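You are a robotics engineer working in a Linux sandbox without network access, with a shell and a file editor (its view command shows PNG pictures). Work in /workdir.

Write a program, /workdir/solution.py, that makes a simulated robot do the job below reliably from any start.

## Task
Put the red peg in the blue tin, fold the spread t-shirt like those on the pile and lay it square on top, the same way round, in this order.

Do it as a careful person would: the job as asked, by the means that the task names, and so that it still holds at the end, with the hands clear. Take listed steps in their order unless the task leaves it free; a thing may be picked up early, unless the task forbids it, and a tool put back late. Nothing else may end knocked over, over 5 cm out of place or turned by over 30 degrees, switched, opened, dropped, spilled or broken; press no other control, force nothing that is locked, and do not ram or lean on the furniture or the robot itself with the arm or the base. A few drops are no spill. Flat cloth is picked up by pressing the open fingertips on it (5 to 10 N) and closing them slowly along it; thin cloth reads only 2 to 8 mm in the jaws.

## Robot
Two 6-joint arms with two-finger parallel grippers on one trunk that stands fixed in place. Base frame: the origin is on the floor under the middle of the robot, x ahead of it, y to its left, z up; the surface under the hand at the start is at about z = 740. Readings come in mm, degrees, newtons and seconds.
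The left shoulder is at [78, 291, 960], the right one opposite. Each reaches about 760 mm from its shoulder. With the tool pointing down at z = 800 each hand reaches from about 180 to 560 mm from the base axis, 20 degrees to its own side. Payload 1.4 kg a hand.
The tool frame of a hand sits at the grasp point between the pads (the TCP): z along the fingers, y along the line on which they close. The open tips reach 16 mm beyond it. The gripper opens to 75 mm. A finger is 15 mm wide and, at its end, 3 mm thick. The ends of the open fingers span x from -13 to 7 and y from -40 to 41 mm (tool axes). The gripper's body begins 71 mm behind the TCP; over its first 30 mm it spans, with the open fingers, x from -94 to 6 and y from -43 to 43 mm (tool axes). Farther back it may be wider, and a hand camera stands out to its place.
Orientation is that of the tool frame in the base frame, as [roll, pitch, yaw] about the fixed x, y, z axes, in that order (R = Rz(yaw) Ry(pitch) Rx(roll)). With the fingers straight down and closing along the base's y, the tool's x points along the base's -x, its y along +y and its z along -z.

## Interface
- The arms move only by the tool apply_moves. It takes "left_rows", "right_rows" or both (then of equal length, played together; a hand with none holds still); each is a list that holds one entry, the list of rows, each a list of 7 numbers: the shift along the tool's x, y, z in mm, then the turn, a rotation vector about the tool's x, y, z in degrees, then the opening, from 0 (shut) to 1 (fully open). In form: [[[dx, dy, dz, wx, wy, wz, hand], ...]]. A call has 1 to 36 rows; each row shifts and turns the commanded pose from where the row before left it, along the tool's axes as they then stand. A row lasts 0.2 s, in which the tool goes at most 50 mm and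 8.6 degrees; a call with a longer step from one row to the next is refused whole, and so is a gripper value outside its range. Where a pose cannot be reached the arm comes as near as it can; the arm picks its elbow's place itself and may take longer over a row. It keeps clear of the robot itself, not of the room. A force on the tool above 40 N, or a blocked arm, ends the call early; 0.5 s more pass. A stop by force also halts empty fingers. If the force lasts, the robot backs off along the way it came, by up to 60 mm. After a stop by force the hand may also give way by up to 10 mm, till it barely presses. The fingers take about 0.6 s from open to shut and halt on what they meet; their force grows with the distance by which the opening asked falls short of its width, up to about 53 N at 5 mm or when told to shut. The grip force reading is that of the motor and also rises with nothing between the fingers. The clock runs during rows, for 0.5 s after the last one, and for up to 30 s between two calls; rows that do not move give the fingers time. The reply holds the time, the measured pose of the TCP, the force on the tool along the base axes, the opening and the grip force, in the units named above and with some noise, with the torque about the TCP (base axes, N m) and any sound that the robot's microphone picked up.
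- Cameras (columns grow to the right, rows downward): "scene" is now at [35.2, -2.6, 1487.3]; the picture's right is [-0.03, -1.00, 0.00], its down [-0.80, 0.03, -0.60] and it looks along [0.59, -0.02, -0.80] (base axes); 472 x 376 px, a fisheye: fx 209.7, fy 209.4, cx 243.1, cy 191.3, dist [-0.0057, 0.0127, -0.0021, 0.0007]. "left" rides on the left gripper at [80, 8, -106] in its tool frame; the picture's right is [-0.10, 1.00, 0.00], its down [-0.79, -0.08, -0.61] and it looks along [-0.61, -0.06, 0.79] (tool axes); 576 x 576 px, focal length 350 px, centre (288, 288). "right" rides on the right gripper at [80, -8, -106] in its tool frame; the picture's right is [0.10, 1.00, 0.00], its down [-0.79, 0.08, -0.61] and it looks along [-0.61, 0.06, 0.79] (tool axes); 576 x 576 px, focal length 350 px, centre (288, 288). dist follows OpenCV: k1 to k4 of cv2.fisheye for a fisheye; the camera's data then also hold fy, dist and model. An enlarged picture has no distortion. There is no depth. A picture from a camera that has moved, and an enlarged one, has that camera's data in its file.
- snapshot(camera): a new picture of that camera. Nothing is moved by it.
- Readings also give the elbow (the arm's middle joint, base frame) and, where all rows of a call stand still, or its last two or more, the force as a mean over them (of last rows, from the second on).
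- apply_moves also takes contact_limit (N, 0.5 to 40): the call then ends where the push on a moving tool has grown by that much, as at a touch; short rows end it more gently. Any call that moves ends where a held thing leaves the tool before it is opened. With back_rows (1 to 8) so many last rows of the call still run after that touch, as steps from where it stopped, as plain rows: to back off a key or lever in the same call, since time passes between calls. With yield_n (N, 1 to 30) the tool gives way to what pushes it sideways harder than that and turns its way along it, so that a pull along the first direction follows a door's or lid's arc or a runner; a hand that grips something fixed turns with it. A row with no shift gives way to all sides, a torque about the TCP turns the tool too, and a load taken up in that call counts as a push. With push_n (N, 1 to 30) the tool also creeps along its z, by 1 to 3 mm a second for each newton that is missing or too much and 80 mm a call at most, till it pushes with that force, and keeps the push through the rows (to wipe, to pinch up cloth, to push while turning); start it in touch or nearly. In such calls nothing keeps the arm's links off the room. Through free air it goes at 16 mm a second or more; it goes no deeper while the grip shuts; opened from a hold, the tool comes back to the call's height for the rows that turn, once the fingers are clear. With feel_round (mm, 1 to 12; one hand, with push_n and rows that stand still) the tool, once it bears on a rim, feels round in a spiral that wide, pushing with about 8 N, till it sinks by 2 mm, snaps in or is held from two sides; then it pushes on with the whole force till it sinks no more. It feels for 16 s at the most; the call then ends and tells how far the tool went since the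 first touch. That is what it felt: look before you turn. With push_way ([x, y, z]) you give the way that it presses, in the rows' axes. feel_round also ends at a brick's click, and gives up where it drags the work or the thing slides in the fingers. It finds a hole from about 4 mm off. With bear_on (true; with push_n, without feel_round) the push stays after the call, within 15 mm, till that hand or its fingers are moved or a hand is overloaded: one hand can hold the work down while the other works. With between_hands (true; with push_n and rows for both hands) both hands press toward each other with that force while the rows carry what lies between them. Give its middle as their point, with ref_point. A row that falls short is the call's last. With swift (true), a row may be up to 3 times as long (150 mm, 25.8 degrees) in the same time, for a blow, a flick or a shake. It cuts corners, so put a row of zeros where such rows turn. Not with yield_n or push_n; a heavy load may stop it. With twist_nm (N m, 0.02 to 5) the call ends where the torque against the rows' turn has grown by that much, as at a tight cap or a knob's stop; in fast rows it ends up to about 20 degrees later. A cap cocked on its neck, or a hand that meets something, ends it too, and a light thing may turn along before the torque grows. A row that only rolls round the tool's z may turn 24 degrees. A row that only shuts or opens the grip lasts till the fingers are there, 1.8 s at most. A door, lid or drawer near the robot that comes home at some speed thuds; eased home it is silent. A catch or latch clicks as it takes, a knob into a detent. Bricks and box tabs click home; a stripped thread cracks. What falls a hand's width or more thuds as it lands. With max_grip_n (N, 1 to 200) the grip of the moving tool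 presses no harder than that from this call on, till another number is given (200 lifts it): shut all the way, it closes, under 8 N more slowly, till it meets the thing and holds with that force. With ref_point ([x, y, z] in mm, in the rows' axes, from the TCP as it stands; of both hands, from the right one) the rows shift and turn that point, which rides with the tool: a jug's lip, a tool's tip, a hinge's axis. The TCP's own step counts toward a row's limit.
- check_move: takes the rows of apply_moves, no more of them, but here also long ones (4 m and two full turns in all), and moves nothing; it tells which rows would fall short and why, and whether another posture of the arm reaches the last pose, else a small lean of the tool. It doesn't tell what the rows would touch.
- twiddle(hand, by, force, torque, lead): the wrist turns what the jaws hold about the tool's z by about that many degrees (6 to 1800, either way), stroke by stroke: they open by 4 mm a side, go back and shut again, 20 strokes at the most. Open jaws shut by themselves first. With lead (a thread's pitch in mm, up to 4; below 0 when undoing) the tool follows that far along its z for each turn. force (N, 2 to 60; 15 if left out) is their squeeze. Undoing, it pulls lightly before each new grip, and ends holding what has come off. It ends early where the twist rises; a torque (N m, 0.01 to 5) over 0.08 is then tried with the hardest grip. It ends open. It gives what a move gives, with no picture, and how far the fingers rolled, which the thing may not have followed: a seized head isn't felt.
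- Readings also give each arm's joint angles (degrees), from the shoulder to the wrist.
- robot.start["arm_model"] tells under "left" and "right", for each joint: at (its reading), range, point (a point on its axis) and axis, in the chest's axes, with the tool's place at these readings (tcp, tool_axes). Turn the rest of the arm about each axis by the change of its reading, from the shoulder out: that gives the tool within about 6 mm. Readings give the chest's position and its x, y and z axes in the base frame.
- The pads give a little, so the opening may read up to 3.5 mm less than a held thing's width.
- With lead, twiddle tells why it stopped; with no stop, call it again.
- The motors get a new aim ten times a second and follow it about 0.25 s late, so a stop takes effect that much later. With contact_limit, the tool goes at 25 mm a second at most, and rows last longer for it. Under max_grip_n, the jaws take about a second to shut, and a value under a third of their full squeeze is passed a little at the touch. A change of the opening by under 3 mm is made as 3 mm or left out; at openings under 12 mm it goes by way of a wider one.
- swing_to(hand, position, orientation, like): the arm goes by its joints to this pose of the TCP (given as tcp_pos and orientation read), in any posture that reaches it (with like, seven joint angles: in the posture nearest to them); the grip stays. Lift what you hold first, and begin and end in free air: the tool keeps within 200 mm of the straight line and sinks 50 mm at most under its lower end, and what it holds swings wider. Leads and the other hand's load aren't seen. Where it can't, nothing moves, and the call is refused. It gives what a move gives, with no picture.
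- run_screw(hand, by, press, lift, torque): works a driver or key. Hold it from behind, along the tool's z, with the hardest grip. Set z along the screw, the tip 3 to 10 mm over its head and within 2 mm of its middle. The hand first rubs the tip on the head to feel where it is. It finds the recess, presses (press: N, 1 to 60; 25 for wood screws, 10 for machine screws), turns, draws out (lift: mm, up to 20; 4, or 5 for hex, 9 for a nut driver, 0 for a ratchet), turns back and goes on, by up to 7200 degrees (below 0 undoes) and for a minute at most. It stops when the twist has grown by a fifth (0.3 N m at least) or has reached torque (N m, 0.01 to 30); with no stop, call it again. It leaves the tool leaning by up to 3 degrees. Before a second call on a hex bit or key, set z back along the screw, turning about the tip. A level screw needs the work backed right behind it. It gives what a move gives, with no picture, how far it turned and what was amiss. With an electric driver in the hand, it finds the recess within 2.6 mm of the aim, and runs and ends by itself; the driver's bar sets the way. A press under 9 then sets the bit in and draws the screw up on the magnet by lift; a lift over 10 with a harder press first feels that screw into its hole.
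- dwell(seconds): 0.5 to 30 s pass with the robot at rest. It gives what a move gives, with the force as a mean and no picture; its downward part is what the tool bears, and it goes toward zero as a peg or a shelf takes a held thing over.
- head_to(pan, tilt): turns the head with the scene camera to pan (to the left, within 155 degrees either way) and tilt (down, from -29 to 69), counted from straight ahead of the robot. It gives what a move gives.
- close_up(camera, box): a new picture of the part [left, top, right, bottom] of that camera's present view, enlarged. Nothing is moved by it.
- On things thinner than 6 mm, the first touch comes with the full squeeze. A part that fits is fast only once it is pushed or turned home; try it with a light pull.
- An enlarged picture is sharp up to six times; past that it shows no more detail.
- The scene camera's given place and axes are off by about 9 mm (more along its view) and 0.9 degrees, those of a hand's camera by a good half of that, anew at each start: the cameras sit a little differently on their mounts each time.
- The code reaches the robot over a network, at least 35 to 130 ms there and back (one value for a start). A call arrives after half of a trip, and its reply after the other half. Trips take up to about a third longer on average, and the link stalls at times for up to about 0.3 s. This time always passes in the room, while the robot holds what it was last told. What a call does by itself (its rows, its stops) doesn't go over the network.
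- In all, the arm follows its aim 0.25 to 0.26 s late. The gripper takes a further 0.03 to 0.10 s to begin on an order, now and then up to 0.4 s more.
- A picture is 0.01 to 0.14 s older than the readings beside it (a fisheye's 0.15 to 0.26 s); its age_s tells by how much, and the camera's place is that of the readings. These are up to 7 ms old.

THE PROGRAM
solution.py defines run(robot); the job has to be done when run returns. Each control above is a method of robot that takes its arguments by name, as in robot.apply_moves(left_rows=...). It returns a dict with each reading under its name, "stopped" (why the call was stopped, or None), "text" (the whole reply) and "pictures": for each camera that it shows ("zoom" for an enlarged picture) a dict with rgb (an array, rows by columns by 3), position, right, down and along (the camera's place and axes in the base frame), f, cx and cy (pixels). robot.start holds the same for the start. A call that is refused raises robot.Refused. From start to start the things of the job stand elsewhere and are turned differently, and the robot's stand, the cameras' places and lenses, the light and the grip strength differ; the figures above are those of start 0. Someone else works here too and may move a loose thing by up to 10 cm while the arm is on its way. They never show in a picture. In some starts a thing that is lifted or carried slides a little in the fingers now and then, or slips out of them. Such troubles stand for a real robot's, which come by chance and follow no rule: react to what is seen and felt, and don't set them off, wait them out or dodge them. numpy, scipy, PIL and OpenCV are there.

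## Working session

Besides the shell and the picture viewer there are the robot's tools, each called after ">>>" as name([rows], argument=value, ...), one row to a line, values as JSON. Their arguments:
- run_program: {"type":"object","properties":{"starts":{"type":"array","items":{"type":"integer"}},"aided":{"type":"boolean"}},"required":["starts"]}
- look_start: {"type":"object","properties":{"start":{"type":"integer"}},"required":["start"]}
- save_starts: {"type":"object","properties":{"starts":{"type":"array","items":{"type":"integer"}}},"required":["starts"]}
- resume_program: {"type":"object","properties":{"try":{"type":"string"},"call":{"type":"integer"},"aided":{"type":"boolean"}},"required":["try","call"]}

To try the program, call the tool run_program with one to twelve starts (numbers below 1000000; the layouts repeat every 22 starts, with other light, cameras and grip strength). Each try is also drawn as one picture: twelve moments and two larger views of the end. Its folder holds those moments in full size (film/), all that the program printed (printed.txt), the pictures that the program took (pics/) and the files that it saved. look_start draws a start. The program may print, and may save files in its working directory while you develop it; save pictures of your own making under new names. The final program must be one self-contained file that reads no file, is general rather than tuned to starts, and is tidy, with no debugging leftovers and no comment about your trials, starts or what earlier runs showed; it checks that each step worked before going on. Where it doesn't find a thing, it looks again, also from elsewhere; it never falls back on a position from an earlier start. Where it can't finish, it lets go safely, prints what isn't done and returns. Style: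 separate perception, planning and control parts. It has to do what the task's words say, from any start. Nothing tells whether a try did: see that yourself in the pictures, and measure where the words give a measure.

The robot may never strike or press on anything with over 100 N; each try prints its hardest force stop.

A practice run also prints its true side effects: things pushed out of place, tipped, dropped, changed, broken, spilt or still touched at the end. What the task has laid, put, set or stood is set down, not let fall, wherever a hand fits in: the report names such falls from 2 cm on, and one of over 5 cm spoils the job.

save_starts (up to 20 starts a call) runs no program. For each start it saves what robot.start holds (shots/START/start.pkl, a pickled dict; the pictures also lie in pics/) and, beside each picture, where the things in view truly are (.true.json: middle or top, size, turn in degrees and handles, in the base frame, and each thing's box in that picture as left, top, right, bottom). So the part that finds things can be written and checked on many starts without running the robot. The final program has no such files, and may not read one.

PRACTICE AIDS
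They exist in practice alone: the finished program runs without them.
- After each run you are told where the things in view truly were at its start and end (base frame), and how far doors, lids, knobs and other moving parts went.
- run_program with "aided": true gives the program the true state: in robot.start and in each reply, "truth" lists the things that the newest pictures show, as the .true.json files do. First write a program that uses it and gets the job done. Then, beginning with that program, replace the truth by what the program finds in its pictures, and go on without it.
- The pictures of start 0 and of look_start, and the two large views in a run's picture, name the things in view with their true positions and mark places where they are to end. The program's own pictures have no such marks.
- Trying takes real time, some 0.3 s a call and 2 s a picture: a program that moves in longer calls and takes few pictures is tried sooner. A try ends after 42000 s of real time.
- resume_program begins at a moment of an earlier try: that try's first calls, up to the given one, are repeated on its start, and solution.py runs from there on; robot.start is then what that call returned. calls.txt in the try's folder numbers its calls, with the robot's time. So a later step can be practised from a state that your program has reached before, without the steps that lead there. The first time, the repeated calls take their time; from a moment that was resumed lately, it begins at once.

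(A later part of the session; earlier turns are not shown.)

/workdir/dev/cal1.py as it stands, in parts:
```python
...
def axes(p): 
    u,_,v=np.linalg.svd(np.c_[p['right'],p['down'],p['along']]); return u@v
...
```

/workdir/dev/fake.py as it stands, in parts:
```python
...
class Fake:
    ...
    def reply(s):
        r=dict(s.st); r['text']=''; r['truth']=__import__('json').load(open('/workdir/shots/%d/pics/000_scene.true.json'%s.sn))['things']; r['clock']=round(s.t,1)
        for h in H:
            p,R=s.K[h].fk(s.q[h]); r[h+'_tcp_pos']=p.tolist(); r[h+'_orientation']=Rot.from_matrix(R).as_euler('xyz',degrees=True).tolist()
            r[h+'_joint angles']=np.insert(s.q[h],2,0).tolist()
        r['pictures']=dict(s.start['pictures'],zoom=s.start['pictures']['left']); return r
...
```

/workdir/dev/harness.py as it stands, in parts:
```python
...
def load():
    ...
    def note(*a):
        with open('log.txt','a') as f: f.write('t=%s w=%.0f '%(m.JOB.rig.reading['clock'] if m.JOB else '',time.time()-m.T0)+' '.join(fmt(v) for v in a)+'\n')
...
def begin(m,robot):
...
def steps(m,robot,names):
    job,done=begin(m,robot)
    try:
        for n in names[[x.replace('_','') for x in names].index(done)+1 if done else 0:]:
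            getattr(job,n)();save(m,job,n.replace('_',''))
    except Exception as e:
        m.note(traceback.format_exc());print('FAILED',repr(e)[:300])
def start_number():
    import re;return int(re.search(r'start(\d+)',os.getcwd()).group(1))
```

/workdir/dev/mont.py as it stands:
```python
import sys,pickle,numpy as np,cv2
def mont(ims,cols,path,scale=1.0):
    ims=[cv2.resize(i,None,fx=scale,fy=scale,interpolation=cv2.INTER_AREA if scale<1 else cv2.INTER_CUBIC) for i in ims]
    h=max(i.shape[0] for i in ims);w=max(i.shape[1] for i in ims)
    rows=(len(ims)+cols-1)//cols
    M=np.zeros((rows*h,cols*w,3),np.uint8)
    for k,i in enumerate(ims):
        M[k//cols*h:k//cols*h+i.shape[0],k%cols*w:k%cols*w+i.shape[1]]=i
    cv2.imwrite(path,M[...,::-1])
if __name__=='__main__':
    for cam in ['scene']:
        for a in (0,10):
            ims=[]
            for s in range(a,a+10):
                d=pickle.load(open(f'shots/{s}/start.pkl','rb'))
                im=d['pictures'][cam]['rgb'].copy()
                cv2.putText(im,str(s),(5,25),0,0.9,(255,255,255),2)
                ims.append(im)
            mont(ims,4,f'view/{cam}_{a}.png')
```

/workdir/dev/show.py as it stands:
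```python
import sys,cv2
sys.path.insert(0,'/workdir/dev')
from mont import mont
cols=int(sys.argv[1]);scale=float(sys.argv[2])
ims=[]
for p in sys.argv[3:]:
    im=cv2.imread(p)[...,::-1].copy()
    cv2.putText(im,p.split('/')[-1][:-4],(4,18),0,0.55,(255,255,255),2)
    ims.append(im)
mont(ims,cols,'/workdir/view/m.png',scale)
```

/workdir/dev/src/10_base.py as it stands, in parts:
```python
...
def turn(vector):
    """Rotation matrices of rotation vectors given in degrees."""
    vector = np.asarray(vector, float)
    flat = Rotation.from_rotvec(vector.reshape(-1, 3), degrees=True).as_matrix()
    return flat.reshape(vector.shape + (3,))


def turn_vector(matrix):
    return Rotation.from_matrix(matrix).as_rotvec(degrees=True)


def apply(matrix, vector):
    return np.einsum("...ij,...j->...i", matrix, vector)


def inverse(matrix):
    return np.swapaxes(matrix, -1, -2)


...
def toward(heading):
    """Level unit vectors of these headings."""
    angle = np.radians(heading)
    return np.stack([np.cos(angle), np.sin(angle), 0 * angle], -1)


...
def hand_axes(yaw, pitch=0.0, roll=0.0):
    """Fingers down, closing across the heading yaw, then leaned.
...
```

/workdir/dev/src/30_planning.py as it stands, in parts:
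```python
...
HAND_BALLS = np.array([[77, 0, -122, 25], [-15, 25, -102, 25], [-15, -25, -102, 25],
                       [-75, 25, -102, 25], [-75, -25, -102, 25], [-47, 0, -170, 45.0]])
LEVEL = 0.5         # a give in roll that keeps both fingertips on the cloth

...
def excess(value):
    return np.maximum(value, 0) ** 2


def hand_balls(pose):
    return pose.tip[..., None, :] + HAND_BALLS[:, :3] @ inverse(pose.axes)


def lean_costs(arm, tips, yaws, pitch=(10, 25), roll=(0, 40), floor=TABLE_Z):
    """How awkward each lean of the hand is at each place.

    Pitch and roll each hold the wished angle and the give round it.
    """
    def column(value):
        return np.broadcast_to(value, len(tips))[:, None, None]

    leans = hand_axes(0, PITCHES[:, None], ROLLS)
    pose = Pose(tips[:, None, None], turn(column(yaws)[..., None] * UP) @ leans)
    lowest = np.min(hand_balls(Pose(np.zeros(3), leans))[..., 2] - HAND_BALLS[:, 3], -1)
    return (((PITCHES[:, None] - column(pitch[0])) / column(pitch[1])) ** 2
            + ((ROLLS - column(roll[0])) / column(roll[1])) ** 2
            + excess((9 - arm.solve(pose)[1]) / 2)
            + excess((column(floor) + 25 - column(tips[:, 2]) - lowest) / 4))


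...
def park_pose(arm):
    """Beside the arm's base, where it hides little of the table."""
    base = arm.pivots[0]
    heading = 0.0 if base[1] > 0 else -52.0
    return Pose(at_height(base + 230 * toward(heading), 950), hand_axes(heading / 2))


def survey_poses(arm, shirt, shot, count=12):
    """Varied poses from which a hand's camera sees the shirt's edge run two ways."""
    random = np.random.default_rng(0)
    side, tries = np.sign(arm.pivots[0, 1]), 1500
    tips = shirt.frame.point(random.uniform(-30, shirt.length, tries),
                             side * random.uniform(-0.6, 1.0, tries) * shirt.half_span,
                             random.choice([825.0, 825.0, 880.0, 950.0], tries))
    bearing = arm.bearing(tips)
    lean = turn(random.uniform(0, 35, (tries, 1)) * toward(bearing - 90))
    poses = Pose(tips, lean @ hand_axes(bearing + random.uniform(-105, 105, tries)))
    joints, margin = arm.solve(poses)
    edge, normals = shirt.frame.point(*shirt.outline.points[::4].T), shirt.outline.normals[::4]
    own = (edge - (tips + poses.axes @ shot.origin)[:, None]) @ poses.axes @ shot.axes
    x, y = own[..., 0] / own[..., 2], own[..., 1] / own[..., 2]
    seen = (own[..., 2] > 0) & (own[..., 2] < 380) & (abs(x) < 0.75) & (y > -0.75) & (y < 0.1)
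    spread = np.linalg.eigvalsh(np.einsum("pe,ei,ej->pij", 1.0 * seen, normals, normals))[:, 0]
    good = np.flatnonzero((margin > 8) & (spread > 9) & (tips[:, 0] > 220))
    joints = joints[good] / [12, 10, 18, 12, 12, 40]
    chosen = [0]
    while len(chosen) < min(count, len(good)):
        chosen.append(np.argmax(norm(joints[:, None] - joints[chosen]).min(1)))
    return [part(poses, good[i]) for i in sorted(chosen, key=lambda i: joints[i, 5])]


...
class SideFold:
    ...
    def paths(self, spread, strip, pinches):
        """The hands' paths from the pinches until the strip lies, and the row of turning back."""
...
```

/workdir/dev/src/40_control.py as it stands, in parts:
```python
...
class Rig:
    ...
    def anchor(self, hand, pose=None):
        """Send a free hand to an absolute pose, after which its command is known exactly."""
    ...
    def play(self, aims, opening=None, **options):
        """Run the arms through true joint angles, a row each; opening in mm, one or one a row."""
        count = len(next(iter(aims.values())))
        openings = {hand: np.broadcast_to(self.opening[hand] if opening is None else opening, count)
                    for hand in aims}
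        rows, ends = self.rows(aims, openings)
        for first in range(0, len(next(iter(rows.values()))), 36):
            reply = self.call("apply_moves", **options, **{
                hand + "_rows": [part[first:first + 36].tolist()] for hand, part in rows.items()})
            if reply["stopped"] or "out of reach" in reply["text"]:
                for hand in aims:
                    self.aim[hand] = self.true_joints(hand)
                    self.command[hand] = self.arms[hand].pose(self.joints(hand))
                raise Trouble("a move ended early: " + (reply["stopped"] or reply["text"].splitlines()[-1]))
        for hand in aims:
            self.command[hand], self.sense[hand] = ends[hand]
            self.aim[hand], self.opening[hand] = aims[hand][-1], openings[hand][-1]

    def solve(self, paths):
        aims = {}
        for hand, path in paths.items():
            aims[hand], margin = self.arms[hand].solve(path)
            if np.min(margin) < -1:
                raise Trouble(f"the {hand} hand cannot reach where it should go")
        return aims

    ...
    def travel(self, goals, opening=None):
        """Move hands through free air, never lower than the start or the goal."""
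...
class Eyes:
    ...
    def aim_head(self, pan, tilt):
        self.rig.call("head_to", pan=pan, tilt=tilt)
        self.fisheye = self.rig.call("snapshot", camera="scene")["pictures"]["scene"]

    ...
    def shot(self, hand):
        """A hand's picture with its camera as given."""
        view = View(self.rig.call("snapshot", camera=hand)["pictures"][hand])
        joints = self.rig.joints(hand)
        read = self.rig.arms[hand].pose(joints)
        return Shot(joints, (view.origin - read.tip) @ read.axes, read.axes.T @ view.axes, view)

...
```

View /workdir/runs/007_start132/film.png

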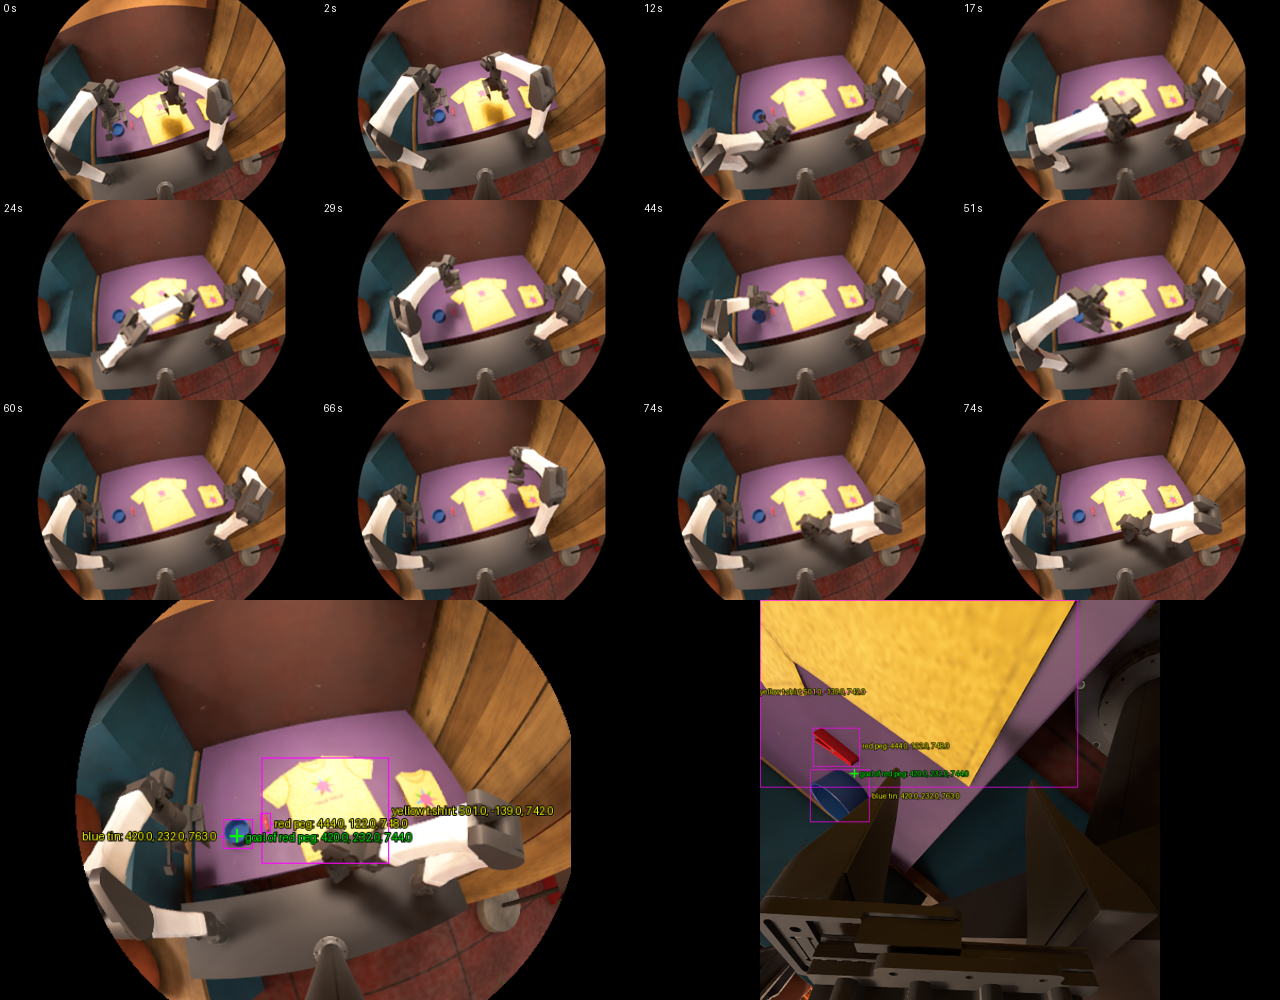

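```bash
cd /workdir; python3 - <<'E'
p='dev/src/40_control.py';s=open(p).read()
s=s.replace('''            if reply["stopped"] or "out of reach" in reply["text"]:''','''            short = [line for line in reply["text"].splitlines() if "out of reach" in line]
            if reply["stopped"] or short:''').replace('reply["text"].splitlines()[-1]))','short[0]))')
open(p,'w').write(s)
E
cat > solution.py <<'E'
import sys; sys.path.insert(0,'/workdir/dev')
from harness import *
def run(robot):
    m=load();job,_=begin(m,robot);rig=job.rig;A=job.arms
    job.eyes.aim_head(-15,58)
    for h in m.HANDS: rig.anchor(h,m.park_pose(A[h]))
    def check(paths):
        k={}
        for h,P in paths.items():
            last=rig.command[h];axes=np.r_[[last.axes],P.axes];c=np.r_[[last.tip],P.tip]-axes@m.FINGERTIPS;b=m.inverse(axes[:-1])
            k[h+'_rows']=[np.c_[m.apply(b,np.diff(c,axis=0)),m.turn_vector(b@axes[1:]),np.full(len(b),.4)].tolist()]
        t=time.time();r=robot.check_move(**k);return [l for l in r['text'].splitlines()],time.time()-t,[x for x in r if x not in('text',)]
    def line(a,b,yaw,pitch=0,n=30):
        return m.Pose(np.linspace(a,b,n),np.stack([m.hand_axes(yaw,pitch)]*n))
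    rig.travel({'right':m.Pose(np.array([380,-150,900.]),m.hand_axes(0))})
    for z in (760,800,850):
        for yaw,p in ((0,0),(0,30),(90,0),(-70,0)):
            m.note('platform',z,yaw,p,check({'right':line([380,-150,z],[90,-150,z],yaw,p)}))
    rig.travel({'right':m.Pose(np.array([480,-250,850.]),m.hand_axes(0))})
    rig.travel({'left':m.Pose(np.array([330,0,850.]),m.hand_axes(0,20))})
    for yaw in (0,-20,-35):
      for pl,pr in ((10,0),(20,-10),(30,0),(30,-15),(40,-15),(30,-25)):
        d=m.toward(yaw);R=np.array([440,-170,760.])
        m.note('half',yaw,pl,pr,'from 250 by 5',check({'left':line(R-250*d,R-105*d,yaw,pl),'right':line(R,R,yaw,pr)})[0])
    rig.travel({'right':m.Pose(np.array([400,-110,850.]),m.hand_axes(0))})
    rig.travel({'left':m.Pose(np.array([380,-20,880.]),m.hand_axes(-90,0)@m.turn([0,35,0]))}) if 0 else None
    rig.travel({'left':m.Pose(np.array([400,60,880.]),m.hand_axes(-90,30))})
    job.eyes.shot('left')
E
```

```text
(no output)
```

>>> run_program(starts=[132], aided=true)

```text
start 132: the program ran to its end; ended at 20 s after 40 calls; force stops 0; side effects: none; picture: runs/008_start132/film.png
truly, at the start (base frame, mm): red peg middle [444.0, 122.0, 748.0], turned 6.0 degrees; blue tin inside top [420.0, 232.0, 744.0], turned -24.0 degrees; yellow t-shirt middle [501.0, -139.0, 742.0], its own corners (two of the hem, then the upper outer ends) [[253.0, 2.0, 742.0], [288.0, -329.0, 742.0], [642.0, -378.0, 743.0], [589.0, 124.0, 743.0]], the middle of its top edge [703.0, -118.0, 742.0], 100% lying open; blue tin middle [420.0, 232.0, 763.0], turned -114.0 degrees; folded yellow t-shirt middle [411.0, -518.0, 771.0], turned -94.0 degrees; folded yellow t-shirt middle [421.0, -530.0, 750.0], turned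 -96.0 degrees
truly, at the end (base frame, mm): red peg middle [444.0, 122.0, 748.0], turned 6.0 degrees; blue tin inside top [420.0, 232.0, 744.0], turned -24.0 degrees; yellow t-shirt middle [501.0, -139.0, 742.0], its own corners (two of the hem, then the upper outer ends) [[253.0, 2.0, 742.0], [288.0, -329.0, 742.0], [642.0, -378.0, 743.0], [589.0, 124.0, 743.0]], the middle of its top edge [703.0, -118.0, 742.0], 100% lying open; blue tin middle [420.0, 232.0, 763.0], turned -114.0 degrees; folded yellow t-shirt middle [411.0, -518.0, 771.0], turned -94.0 degrees; folded yellow t-shirt middle [421.0, -530.0, 750.0], turned -96.0 degrees
```

```bash
cd /workdir/runs/008_start132; cut -c1-330 log.txt; ls pics | grep png
```

```text
t=7.2 w=15 platform 760 0 0 ((right hand would fall short: row 23, 24, 25, 26, 27, 28, 29, 30 (row 23: the arm would meet the robot's body; short by 8.0 mm and 0.0 degrees; no clear posture reaches the last pose from here)) 1.00 (stopped right hand would fall short truth pictures))
t=7.2 w=16 platform 760 0 30 ((right hand would fall short: row 8, 9, 10, 11, 12, 13, 14, 15, 16, 17, 18, 19, 20, 21, 22, 23, 24, 25, 26, 27, 28, 29, 30 (row 8: the arm would meet the robot's body; short by 10.0 mm and 0.0 degrees; no clear posture reaches the last pose from here)) 0.69 (stopped right hand would fall short truth
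t=7.2 w=16 platform 760 90 0 ((right hand would fall short: row 17, 18, 19, 20, 21, 22, 23, 24, 25, 26, 27, 28, 29, 30 (row 17: the arm would meet the robot's body; short by 9.0 mm and 0.0 degrees; no clear posture reaches the last pose from here)) 0.53 (stopped right hand would fall short truth pictures))
t=7.2 w=17 platform 760 -70 0 ((right hand would fall short: row 17, 18, 19, 20, 21, 22, 23, 24, 25, 26, 27, 28, 29, 30 (row 17: the arm would meet the robot's body; short by 4.0 mm and 0.0 degrees; no clear posture reaches the last pose from here)) 0.50 (stopped right hand would fall short truth pictures))
t=7.2 w=17 platform 800 0 0 ((right hand would fall short: row 23, 24, 25, 26, 27, 28, 29, 30 (row 23: the arm would meet the robot's body; short by 10.0 mm and 0.0 degrees; no clear posture reaches the last pose from here)) 0.40 (stopped right hand would fall short truth pictures))
t=7.2 w=18 platform 800 0 30 ((right hand would fall short: row 20, 21, 22, 23, 24, 25, 26, 27, 28, 29, 30 (row 20: the arm would meet the robot's body; short by 12.0 mm and 0.0 degrees; no clear posture reaches the last pose from here)) 0.45 (stopped right hand would fall short truth pictures))
t=7.2 w=18 platform 800 90 0 ((right hand would fall short: row 18, 19, 20, 21, 22, 23, 24, 25, 26, 27, 28, 29, 30 (row 18: the arm would meet the robot's body; short by 13.0 mm and 0.0 degrees; no clear posture reaches the last pose from here)) 0.55 (stopped right hand would fall short truth pictures))
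t=7.2 w=19 platform 800 -70 0 ((right hand would fall short: row 18, 19, 20, 21, 22, 23, 24, 25, 26, 27, 28, 29, 30 (row 18: the arm would meet the robot's body; short by 9.0 mm and 0.0 degrees; no clear posture reaches the last pose from here)) 0.45 (stopped right hand would fall short truth pictures))
t=7.2 w=19 platform 850 0 0 ((right hand would fall short: row 23, 24, 25, 26, 27, 28, 29, 30 (row 23: the arm would meet the robot's body; short by 8.0 mm and 0.0 degrees; no clear posture reaches the last pose from here)) 0.37 (stopped right hand would fall short truth pictures))
t=7.2 w=19 platform 850 0 30 ((right hand would fall short: row 22, 23, 24, 25, 26, 27, 28, 29, 30 (row 22: the arm would meet the robot's body; short by 4.0 mm and 0.0 degrees; no clear posture reaches the last pose from here)) 0.41 (stopped right hand would fall short truth pictures))
t=7.2 w=20 platform 850 90 0 ((right hand would fall short: row 19, 20, 21, 22, 23, 24, 25, 26, 27, 28, 29, 30 (row 19: the arm would meet the robot's body; short by 6.0 mm and 0.0 degrees; no clear posture reaches the last pose from here)) 0.51 (stopped right hand would fall short truth pictures))
t=7.2 w=20 platform 850 -70 0 ((right hand would fall short: row 19, 20, 21, 22, 23, 24, 25, 26, 27, 28, 29, 30 (row 19: the arm would meet the robot's body; short by 5.0 mm and 0.0 degrees; no clear posture reaches the last pose from here)) 0.46 (stopped right hand would fall short truth pictures))
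t=12.1 w=28 half 0 10 0 from 250 by 5 (left hand would fall short: row 27, 28, 29, 30 (row 27: the arm can't take that pose from this posture; short by 6.0 mm and 0.0 degrees; no clear posture reaches the last pose from here; it does with the tool turned by [-15.0, 0.0, -3.0] degrees about the base axes))
t=12.1 w=29 half 0 20 -10 from 250 by 5 (left hand would fall short: row 1, 2, 3, 4, 5, 6, 7, 8, 9, 10, 11, 12, 13, 14, 15, 16, 17, 18, 19, 20, 21, 22, 23, 24, 25, 26, 27, 28, 29, 30 (row 1: the arm would meet the robot's body; short by 44.0 mm and 0.0 degrees; another posture of the arm reaches the last pose))
t=12.1 w=30 half 0 30 0 from 250 by 5 (left hand would fall short: row 1, 2, 3, 4, 5, 6, 7, 8, 9, 10, 11, 12, 13, 14, 15, 16, 17, 18, 19, 20, 21, 22, 23, 24, 25, 26, 27, 28, 29, 30 (row 1: the arm would meet the robot's body; short by 84.0 mm and 3.0 degrees; another posture of the arm reaches the last pose))
t=12.1 w=31 half 0 30 -15 from 250 by 5 (left hand would fall short: row 1, 2, 3, 4, 5, 6, 7, 8, 9, 10, 11, 12, 13, 14, 15, 16, 17, 18, 19, 20, 21, 22, 23, 24, 25, 26, 27, 28, 29, 30 (row 1: the arm would meet the robot's body; short by 84.0 mm and 3.0 degrees; another posture of the arm reaches the last pose))
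t=12.1 w=32 half 0 40 -15 from 250 by 5 (left hand would fall short: row 1, 2, 3, 4, 5, 6, 7, 8, 9, 10, 11, 12, 13, 14, 15, 16, 17, 18, 19, 20, 21, 22, 23, 24, 25, 26, 27, 28, 29, 30 (row 1: the arm would meet the robot's body; short by 111.0 mm and 9.0 degrees; another posture of the arm reaches the last pose))
t=12.1 w=34 half 0 30 -25 from 250 by 5 (left hand would fall short: row 1, 2, 3, 4, 5, 6, 7, 8, 9, 10, 11, 12, 13, 14, 15, 16, 17, 18, 19, 20, 21, 22, 23, 24, 25, 26, 27, 28, 29, 30 (row 1: the arm would meet the robot's body; short by 84.0 mm and 3.0 degrees; another posture of the arm reaches the last pose) right hand would f
t=12.1 w=34 half -20 10 0 from 250 by 5 (left hand would fall short: row 28, 29, 30 (row 28: the arm would meet the other arm; short by 6.0 mm and 0.0 degrees; another posture of the arm reaches the last pose))
t=12.1 w=35 half -20 20 -10 from 250 by 5 (left hand would fall short: row 1, 2, 3, 4, 5, 6, 7, 8, 9, 10, 11, 12, 13, 14, 15, 16, 17, 18, 19, 20, 21, 22, 23, 24, 25, 26, 27, 28, 29, 30 (row 1: the arm would meet the robot's body; short by 32.0 mm and 4.0 degrees; another posture of the arm reaches the last pose))
t=12.1 w=36 half -20 30 0 from 250 by 5 (left hand would fall short: row 1, 2, 3, 4, 5, 6, 7, 8, 9, 10, 11, 12, 13, 14, 15, 16, 17, 18, 19, 20, 21, 22, 23, 24, 25, 26, 27, 28, 29, 30 (row 1: the arm would meet the robot's body; short by 61.0 mm and 8.0 degrees; another posture of the arm reaches the last pose))
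t=12.1 w=37 half -20 30 -15 from 250 by 5 (left hand would fall short: row 1, 2, 3, 4, 5, 6, 7, 8, 9, 10, 11, 12, 13, 14, 15, 16, 17, 18, 19, 20, 21, 22, 23, 24, 25, 26, 27, 28, 29, 30 (row 1: the arm would meet the robot's body; short by 61.0 mm and 8.0 degrees; another posture of the arm reaches the last pose))
t=12.1 w=38 half -20 40 -15 from 250 by 5 (left hand would fall short: row 1, 2, 3, 4, 5, 6, 7, 8, 9, 10, 11, 12, 13, 14, 15, 16, 17, 18, 19, 20, 21, 22, 23, 24, 25, 26, 27, 28, 29, 30 (row 1: the arm would meet the robot's body; short by 81.0 mm and 13.0 degrees; another posture of the arm reaches the last pose))
t=12.1 w=39 half -20 30 -25 from 250 by 5 (left hand would fall short: row 1, 2, 3, 4, 5, 6, 7, 8, 9, 10, 11, 12, 13, 14, 15, 16, 17, 18, 19, 20, 21, 22, 23, 24, 25, 26, 27, 28, 29, 30 (row 1: the arm would meet the robot's body; short by 61.0 mm and 8.0 degrees; another posture of the arm reaches the last pose))
t=12.1 w=39 half -35 10 0 from 250 by 5 (left hand would fall short: row 28, 29, 30 (row 28: the arm would meet the other arm; short by 4.0 mm and 0.0 degrees; another posture of the arm reaches the last pose))
t=12.1 w=40 half -35 20 -10 from 250 by 5 (left hand would fall short: row 1, 2, 3, 4, 5, 6, 7, 8, 9, 10, 11, 12, 13, 14, 15, 16, 17, 18, 19, 20, 21, 22, 23, 24, 25, 26, 27, 28, 29, 30 (row 1: the arm would meet the robot's body; short by 26.0 mm and 7.0 degrees; another posture of the arm reaches the last pose))
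t=12.1 w=41 half -35 30 0 from 250 by 5 (left hand would fall short: row 1, 2, 3, 4, 5, 6, 7, 8, 9, 10, 11, 12, 13, 14, 15, 16, 17, 18, 19, 20, 21, 22, 23, 24, 25, 26, 27, 28, 29, 30 (row 1: the arm would meet the robot's body; short by 47.0 mm and 13.0 degrees; another posture of the arm reaches the last pose))
t=12.1 w=42 half -35 30 -15 from 250 by 5 (left hand would fall short: row 1, 2, 3, 4, 5, 6, 7, 8, 9, 10, 11, 12, 13, 14, 15, 16, 17, 18, 19, 20, 21, 22, 23, 24, 25, 26, 27, 28, 29, 30 (row 1: the arm would meet the robot's body; short by 47.0 mm and 13.0 degrees; another posture of the arm reaches the last pose))
t=12.1 w=43 half -35 40 -15 from 250 by 5 (left hand would fall short: row 1, 2, 3, 4, 5, 6, 7, 8, 9, 10, 11, 12, 13, 14, 15, 16, 17, 18, 19, 20, 21, 22, 23, 24, 25, 26, 27, 28, 29, 30 (row 1: the arm would meet the robot's body; short by 64.0 mm and 19.0 degrees; another posture of the arm reaches the last pose))
t=12.1 w=44 half -35 30 -25 from 250 by 5 (left hand would fall short: row 1, 2, 3, 4, 5, 6, 7, 8, 9, 10, 11, 12, 13, 14, 15, 16, 17, 18, 19, 20, 21, 22, 23, 24, 25, 26, 27, 28, 29, 30 (row 1: the arm would meet the robot's body; short by 47.0 mm and 13.0 degrees; another posture of the arm reaches the last pose))
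000_left.png
000_right.png
000_scene.png
002_scene.png
043_left.png
```

View /workdir/runs/008_start132/pics/043_left.png

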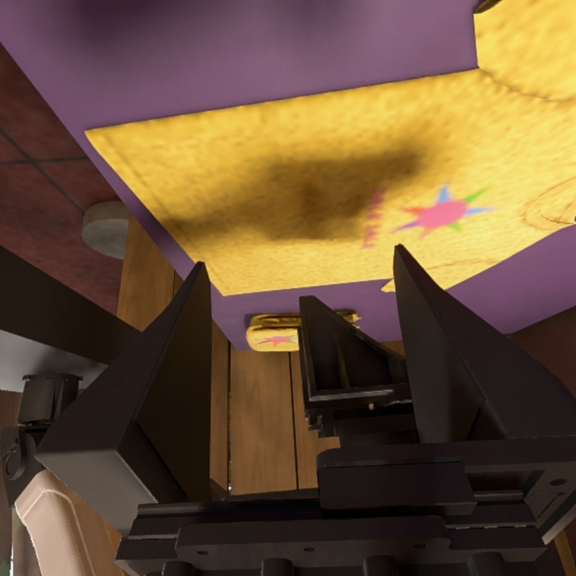

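```bash
cd /workdir; python3 - <<'E'
p='dev/src/30_planning.py';s=open(p).read()
s=s.replace('''def lean_costs(''','''def platform_gap(pose):
    """How far a hand stays from the platform that carries the arms."""
    balls = hand_balls(pose)
    return np.min(np.maximum(balls[..., 0] - PLATFORM_X, balls[..., 2] - PLATFORM_Z) - HAND_BALLS[:, 3], -1)


def lean_costs(''')
s=s.replace('''            + excess((9 - arm.solve(pose)[1]) / 2)
''','''            + excess((9 - arm.solve(pose)[1]) / 2) + excess((22 - platform_gap(pose)) / 4)
''')
s=s.replace('''LEVEL = 0.5 ''','''PLATFORM_X, PLATFORM_Z = 162.0, 895.0       # its front and its top
LEVEL = 0.5 ''')
s=s.replace("(tips[:, 0] > 220)","(tips[:, 0] > 240) & (platform_gap(poses) > 45)")
open(p,'w').write(s)
E
python3 dev/dry.py 0 3 11 | grep -v peg
cat > solution.py <<'E'
import sys; sys.path.insert(0,'/workdir/dev')
from harness import *
V={132:{},133:dict(TURN_BACK=37),134:dict(TURN_BACK=7),135:dict(OPENING=50),143:dict(OPENING=26),141:dict(STRETCH=22),149:dict(OVERRUN=30,DRAG=0),150:dict(STEP=32)}
def run(robot):
    m=load()
    for k,v in V.get(start_number(),{}).items(): setattr(m.SideFold,k,v)
    steps(m,robot,['get_ready','peg_to_tin','turn_shirt','fold_sides'])
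E
```

```text
0 Frame(origin=array([ 270.5, -163.5]), heading=6.0)
    cheapest [348.9  30.4] -45.0 0.1 0.1
    slide left margin 41 tilt [0. 5.]
    slide right margin 13 tilt [21. 15.]
    cheapest [453.   76.6] -100.0 0.0 0.7
    fold left margin 10 tilt [10. 10. 14. 28. 26. 22. 24. 28. 31.]
    fold right margin 7 tilt [10. 11. 12. 31. 27. 22. 24. 27. 27.]
    centre [ 508.  -128.7] [ 413.9 -145. ] (17, 32) 44 time 2.2
3 Frame(origin=array([ 220.5, -163.5]), heading=6.0)
    cheapest [328.3  55.1] -55.0 0.3 0.3
    slide left margin 28 tilt [21.  3.  5.]
    slide right margin 12 tilt [10. 10. 10.]
    cheapest [428.9  64.1] -95.0 0.0 0.6
    fold left margin 10 tilt [10. 10. 14. 31. 26. 22. 24. 28. 31.]
    fold right margin 8 tilt [10. 10. 11. 30. 27. 22. 24. 27. 27.]
    centre [ 457.3 -129.2] [ 409.3 -160. ] (17, 32) 44 time 2.1
11 Frame(origin=array([ 320.5, -263.5]), heading=6.0)
    cheapest [429.5 -19.6] -60.0 0.6 0.6
    slide left margin 11 tilt [15. 15. 17.]
    slide right margin 9 tilt [35. 20. 15.]
    cheapest [438.9  39.1] -95.0 0.0 0.6
    fold left margin 9 tilt [15. 15. 16. 29. 26. 25. 26. 30. 33.]
    fold right margin 9 tilt [10. 11. 13. 28. 24. 22. 24. 27. 27.]
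    centre [ 542.  -214.4] [ 419.3 -185. ] (17, 32) 44 time 2.1
```

>>> run_program(starts=[132,133,134,135,141,143], aided=true)

```text
start 132: the program ran to its end; ended at 195 s after 132 calls; force stops 0; side effects: none; picture: runs/009_start132/film.png
truly, at the start (base frame, mm): red peg middle [444.0, 122.0, 748.0], turned 6.0 degrees; blue tin inside top [420.0, 232.0, 744.0], turned -24.0 degrees; yellow t-shirt middle [501.0, -139.0, 742.0], its own corners (two of the hem, then the upper outer ends) [[253.0, 2.0, 742.0], [288.0, -329.0, 742.0], [642.0, -378.0, 743.0], [589.0, 124.0, 743.0]], the middle of its top edge [703.0, -118.0, 742.0], 100% lying open; blue tin middle [420.0, 232.0, 763.0], turned -114.0 degrees; folded yellow t-shirt middle [411.0, -518.0, 771.0], turned -94.0 degrees; folded yellow t-shirt middle [421.0, -530.0, 750.0], turned -96.0 degrees
truly, at the end (base frame, mm): red peg middle [426.0, 234.0, 752.0], turned -9.0 degrees; blue tin inside top [420.0, 232.0, 744.0], turned -24.0 degrees; yellow t-shirt middle [389.0, -178.0, 747.0], its own corners (two of the hem, then the upper outer ends) [[427.0, 48.0, 742.0], [395.0, 49.0, 742.0], [434.0, -299.0, 745.0], [306.0, -262.0, 741.0]], the middle of its top edge [379.0, -377.0, 742.0], 51% lying open; blue tin middle [420.0, 232.0, 763.0], turned -114.0 degrees; folded yellow t-shirt middle [411.0, -518.0, 771.0], turned -94.0 degrees; folded yellow t-shirt middle [421.0, -530.0, 750.0], turned -96.0 degrees

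start 133: the program ran to its end; ended at 184 s after 133 calls; force stops 0; side effects: none; picture: runs/009_start133/film.png
truly, at the start (base frame, mm): red peg middle [498.0, 79.0, 748.0], turned -12.0 degrees; blue tin inside top [555.0, 174.0, 744.0], turned -8.0 degrees; yellow t-shirt middle [501.0, -189.0, 742.0], its own corners (two of the hem, then the upper outer ends) [[253.0, -48.0, 742.0], [288.0, -379.0, 742.0], [642.0, -428.0, 743.0], [589.0, 74.0, 743.0]], the middle of its top edge [703.0, -168.0, 742.0], 100% lying open; blue tin middle [555.0, 174.0, 763.0], turned -98.0 degrees; folded yellow t-shirt middle [471.0, -564.0, 771.0], turned -74.0 degrees
truly, at the end (base frame, mm): red peg middle [555.0, 180.0, 752.0], turned -15.0 degrees; blue tin inside top [562.0, 178.0, 744.0], turned -11.0 degrees; yellow t-shirt middle [397.0, -181.0, 749.0], its own corners (two of the hem, then the upper outer ends) [[446.0, 42.0, 741.0], [401.0, 48.0, 742.0], [451.0, -297.0, 746.0], [349.0, -274.0, 741.0]], the middle of its top edge [398.0, -379.0, 742.0], 46% lying open; folded yellow t-shirt middle [471.0, -564.0, 771.0], turned -74.0 degrees; folded yellow t-shirt middle [484.0, -563.0, 750.0], turned -77.0 degrees; blue tin middle [562.0, 178.0, 763.0], turned -101.0 degrees; medium clay pot middle [360.0, 710.0, 1141.0], turned 0.0 degrees

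start 134: the program ran to its end; ended at 143 s after 104 calls; force stops 0; side effects: none; picture: runs/009_start134/film.png
truly, at the start (base frame, mm): red peg middle [343.0, 83.0, 748.0], turned -46.0 degrees; blue tin inside top [581.0, 235.0, 744.0], turned 19.0 degrees; yellow t-shirt middle [501.0, -139.0, 742.0], its own corners (two of the hem, then the upper outer ends) [[253.0, 2.0, 742.0], [288.0, -329.0, 742.0], [642.0, -378.0, 743.0], [589.0, 124.0, 743.0]], the middle of its top edge [703.0, -118.0, 742.0], 100% lying open; blue tin middle [581.0, 235.0, 763.0], turned -71.0 degrees
truly, at the end (base frame, mm): red peg middle [580.0, 235.0, 752.0], turned -4.0 degrees; blue tin inside top [581.0, 235.0, 744.0], turned 19.0 degrees; yellow t-shirt middle [501.0, -139.0, 742.0], its own corners (two of the hem, then the upper outer ends) [[253.0, 2.0, 742.0], [288.0, -329.0, 742.0], [642.0, -378.0, 743.0], [589.0, 124.0, 743.0]], the middle of its top edge [703.0, -118.0, 742.0], 100% lying open; blue tin middle [581.0, 235.0, 763.0], turned -71.0 degrees; folded yellow t-shirt middle [457.0, -501.0, 771.0], turned -108.0 degrees; folded yellow t-shirt middle [463.0, -510.0, 750.0], turned -110.0 degrees
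FAILED Trouble('the right hand cannot reach where it should go')

start 135: the program ran to its end; ended at 187 s after 130 calls; force stops 0; side effects: none; picture: runs/009_start135/film.png
truly, at the start (base frame, mm): red peg middle [303.0, 119.0, 748.0], turned -51.0 degrees; blue tin inside top [471.0, 271.0, 744.0], turned 35.0 degrees; yellow t-shirt middle [451.0, -139.0, 742.0], its own corners (two of the hem, then the upper outer ends) [[203.0, 2.0, 742.0], [238.0, -329.0, 742.0], [592.0, -378.0, 743.0], [539.0, 124.0, 743.0]], the middle of its top edge [653.0, -118.0, 742.0], 100% lying open; blue tin middle [471.0, 271.0, 763.0], turned -55.0 degrees; folded yellow t-shirt middle [330.0, -514.0, 771.0], turned -90.0 degrees; folded yellow t-shirt middle [341.0, -523.0, 750.0], turned -93.0 degrees
truly, at the end (base frame, mm): red peg middle [474.0, 275.0, 752.0], turned -5.0 degrees; blue tin inside top [471.0, 271.0, 744.0], turned 35.0 degrees; yellow t-shirt middle [391.0, -187.0, 750.0], its own corners (two of the hem, then the upper outer ends) [[473.0, 30.0, 742.0], [393.0, 41.0, 741.0], [440.0, -306.0, 754.0], [366.0, -281.0, 741.0]], the middle of its top edge [373.0, -383.0, 742.0], 48% lying open; folded yellow t-shirt middle [330.0, -514.0, 771.0], turned -90.0 degrees; folded yellow t-shirt middle [341.0, -523.0, 750.0], turned -93.0 degrees; blue tin middle [471.0, 271.0, 763.0], turned -55.0 degrees

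start 141: the program ran to its end; ended at 145 s after 104 calls; force stops 0; side effects: none; picture: runs/009_start141/film.png
truly, at the start (base frame, mm): red peg middle [550.0, 253.0, 748.0], turned 13.0 degrees; blue tin inside top [340.0, 268.0, 744.0], turned -1.0 degrees; yellow t-shirt middle [501.0, -39.0, 742.0], its own corners (two of the hem, then the upper outer ends) [[253.0, 102.0, 742.0], [288.0, -229.0, 742.0], [642.0, -278.0, 743.0], [589.0, 224.0, 743.0]], the middle of its top edge [703.0, -18.0, 742.0], 100% lying open; blue tin middle [340.0, 268.0, 763.0], turned -91.0 degrees; folded yellow t-shirt middle [407.0, -396.0, 771.0], turned -77.0 degrees; folded yellow t-shirt middle [420.0, -395.0, 750.0], turned -80.0 degrees
truly, at the end (base frame, mm): red peg middle [343.0, 273.0, 752.0], turned -3.0 degrees; blue tin inside top [340.0, 268.0, 744.0], turned -1.0 degrees; yellow t-shirt middle [501.0, -39.0, 742.0], its own corners (two of the hem, then the upper outer ends) [[253.0, 102.0, 742.0], [288.0, -229.0, 742.0], [642.0, -278.0, 743.0], [589.0, 224.0, 743.0]], the middle of its top edge [703.0, -18.0, 742.0], 100% lying open; blue tin middle [340.0, 268.0, 763.0], turned -91.0 degrees; folded yellow t-shirt middle [407.0, -396.0, 771.0], turned -77.0 degrees; folded yellow t-shirt middle [420.0, -395.0, 750.0], turned -80.0 degrees
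FAILED Trouble('the right hand cannot reach where it should go')

start 143: the program ran to its end; ended at 193 s after 135 calls; force stops 0; side effects: none; picture: runs/009_start143/film.png
truly, at the start (base frame, mm): red peg middle [443.0, -4.0, 748.0], turned 4.0 degrees; blue tin inside top [513.0, 126.0, 744.0], turned -59.0 degrees; yellow t-shirt middle [551.0, -239.0, 742.0], its own corners (two of the hem, then the upper outer ends) [[303.0, -98.0, 742.0], [338.0, -429.0, 742.0], [692.0, -478.0, 743.0], [639.0, 24.0, 743.0]], the middle of its top edge [753.0, -218.0, 742.0], 100% lying open; blue tin middle [513.0, 126.0, 763.0], turned -149.0 degrees; folded yellow t-shirt middle [469.0, -583.0, 771.0], turned -112.0 degrees
truly, at the end (base frame, mm): red peg middle [518.0, 128.0, 752.0], turned -19.0 degrees; blue tin inside top [513.0, 126.0, 744.0], turned -59.0 degrees; yellow t-shirt middle [404.0, -175.0, 747.0], its own corners (two of the hem, then the upper outer ends) [[454.0, 47.0, 742.0], [384.0, 51.0, 745.0], [453.0, -292.0, 754.0], [357.0, -277.0, 741.0]], the middle of its top edge [381.0, -373.0, 742.0], 54% lying open; folded yellow t-shirt middle [469.0, -583.0, 771.0], turned -112.0 degrees; blue tin middle [513.0, 126.0, 763.0], turned -149.0 degrees; folded yellow t-shirt middle [474.0, -590.0, 750.0], turned -115.0 degrees; medium clay pot middle [410.0, 660.0, 1141.0], turned 0.0 degrees
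```

```bash
cd /workdir/runs; cut -c1-330 009_start132/log.txt; grep -hE "calib|peg|tin|pinched|spread" 009_start13[34]/log.txt | cut -c1-300; python3 ../dev/show.py 4 1.0 009_start132/peek0*.png 009_start133/peek04.png 009_start135/peek04.png 009_start143/peek04.png
```

```text
t=114.5 w=254 calibrated 0.76 [-0.2  3.6  8.9  0.5  0.8 -2.2] {l:[-0.5 -4.4  5.4] r:[-1.5 -2.8  3.3]} ([ 1.9 -2.   1.5 -3.2 -0.8  3.6] [-1.9 -1.5  0.8  1.8  1.4  0.6])
t=114.5 w=257 shirt ([ 260.7 -173.5] 3.8) 447.3 166.3 257.7 tin ([428.9 219. ] 49.8 34.6) pile (([ 384.5 -535. ] -6.0) 198.2 155.7 41.1)
t=116.4 w=258 checkpoint getready
t=118.7 w=264 peg (([444.9 103.8] 2.01) 63.9 16.7 15.9) -> (([447.8 104.6] 5.1) 70.5 15.7 15.9)
t=119.9 w=267 peg (([447.8 104.6] 5.1) 70.5 15.7 15.9) -> (([449.8 106. ] 4.5) 70.6 15.6 15.8)
t=122.2 w=272 at peg [-1.9 -0.3 -2.5]
t=129.2 w=291 gap 14.8 14.8 tin ([428.9 219. ] 49.8 34.6) ([426.7 215.7] 50.4 34.9)
t=132.6 w=300 at tin [ 1.7 -1.9  0.3]
t=136.2 w=308 checkpoint pegtotin
t=136.2 w=309 cheapest [340.7  -0.7] -45.0 0.05 0.05
t=145.2 w=328 hover {l:[ 0.6  0.8 -2.3] r:[ 6.5 -0.4  9. ]}
t=146.6 w=341 pressed {l:[ 0.3 -0.1  2.3] r:[ 3.1 -1.9 -0.9]}
t=149.4 w=430 slid {l:[ 0.3 -6.1 -0.5] r:[41.8  2.   0.2]}
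t=154.4 w=477 checkpoint turnshirt
t=154.4 w=478 spread ([340.7  -0.7] -45.0) ([343.8  -7.6] -42.5) 0.66 {l:(([346.8 -12.6] -41.0) 1.00) r:(([345.6  -3.5] -43.1) 1.00)} 383.7 {l:(16.0 -91.5) r:(410.2 -91.5)}
t=154.4 w=480 cheapest [442.5  31.5] -100.0 0.00 0.59
t=162.4 w=498 hover {l:[ 1.7 -0.4 -2.8] r:[-5.6 -0.1 -3.6]}
t=163.6 w=514 pressed {l:([-1.1 -2.1 10.5] (-1.80 0.80 5.8)) r:([-2.   0.8 10.2] (1.00 0.40 10.6))}
t=170.6 w=719 pinched {l:([ 2.2 -7.5 10.9] 3.4 34.6) r:([ 3.3  0.9 10.6] 3.7 22.4)}
t=174.7 w=812 fold {l:([ 0.9 -2.4 -4.8] 3.2) r:([-4.5  7.3  2.4] 3.6)}
t=178.7 w=905 fold {l:([-1.7 -4.7 -0.5] 3.2) r:([-0.2  5.  -2.3] 3.6)}
t=181.8 w=985 fold {l:([-2.1 -4.2 -0.7] 3.2) r:([ 1.2  4.3 -0.2] 3.6)}
t=194.5 w=1065 checkpoint foldsides
t=115.7 w=255 calibrated 0.65 [-11.1  -6.8  -1.4  -1.2   1.1   0.2] {l:[ 1.   1.7 -6.8] r:[-0.2 -1.4 -4.5]} ([-1.1 -1.4  0.7  2.6 -2.5  3. ] [ 0.2 -0.9 -0.   2.6  0.8 -0.4])
t=115.7 w=257 shirt ([ 256.2 -213.6] 6.0) 444.1 166.0 257.1 tin ([545.2 174.8] 49.3 35.0) pile (([ 457.2 -564.6] 15.3) 195.8 149.8 41.4)
t=120.5 w=266 peg (([482.7  76.4] -11.6) 68.8 16.9 15.8) -> (([483.   78.3] -12.8) 70.7 15.6 15.9)
t=121.6 w=269 peg (([483.   78.3] -12.8) 70.7 15.6 15.9) -> (([484.1  78.5] -13.1) 71.3 15.2 15.8)
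t=124.5 w=275 at peg [-0.3 -1.6 -0.3]
t=129.8 w=292 gap 14.9 14.6 tin ([545.2 174.8] 49.3 35.0) ([539.1 170.7] 49.9 35.2)
t=132.9 w=300 at tin [22.9 -4.7 26.3]
t=136.2 w=307 checkpoint pegtotin
t=153.1 w=465 spread ([335.1 -33.4] -45.0) ([337.8 -43.8] -41.8) 0.58 {l:(([342.3 -48.5] -40.1) 1.00) r:(([334.5 -42.5] -42.2) 0.73)} 376.9 {l:(16.0 -91.5) r:(406.2 -91.5)}
t=165.9 w=548 pinched {l:([ 1.8 -8.  11.4] 3.2 42.6) r:([0.4 0.2 5.9] 2.90 45.0)}
t=118.2 w=258 calibrated 0.77 [19.8  6.7 -3.  -0.3 -0.1 -2. ] {l:[ 2.4 -0.8  5.2] r:[-1.4 -1.1 -2.3]} ([ 0.2 -1.4  0.3 -2.8 -2.  -1.2] [-1.5 -1.5  0.3 -0.7 -1.2  0.8])
t=118.2 w=260 shirt ([ 274.  -165.1] 4.8) 446.6 166.0 257.9 tin ([597.5 228.9] 50.0 36.5) pile (([ 448.9 -505. ] -17.5) 194.9 158.7 41.1)
t=122.5 w=268 peg (([351.8  79.1] -48.4) 66.5 15.1 15.8) -> (([354.3  76. ] -48.2) 72.0 15.1 15.8)
t=123.7 w=271 peg (([354.3  76. ] -48.2) 72.0 15.1 15.8) -> (([355.5  74.1] -47.6) 74.8 13.8 15.6)
t=127.0 w=278 at peg [ 1.5  0.  -0.6]
t=134.8 w=298 gap 15.2 15.2 tin ([597.5 228.9] 50.0 36.5) ([592.9 226.7] 50.6 36.8)
t=139.2 w=310 at tin [-1.4 -2.4  1.3]
t=143.0 w=319 checkpoint pegtotin
```

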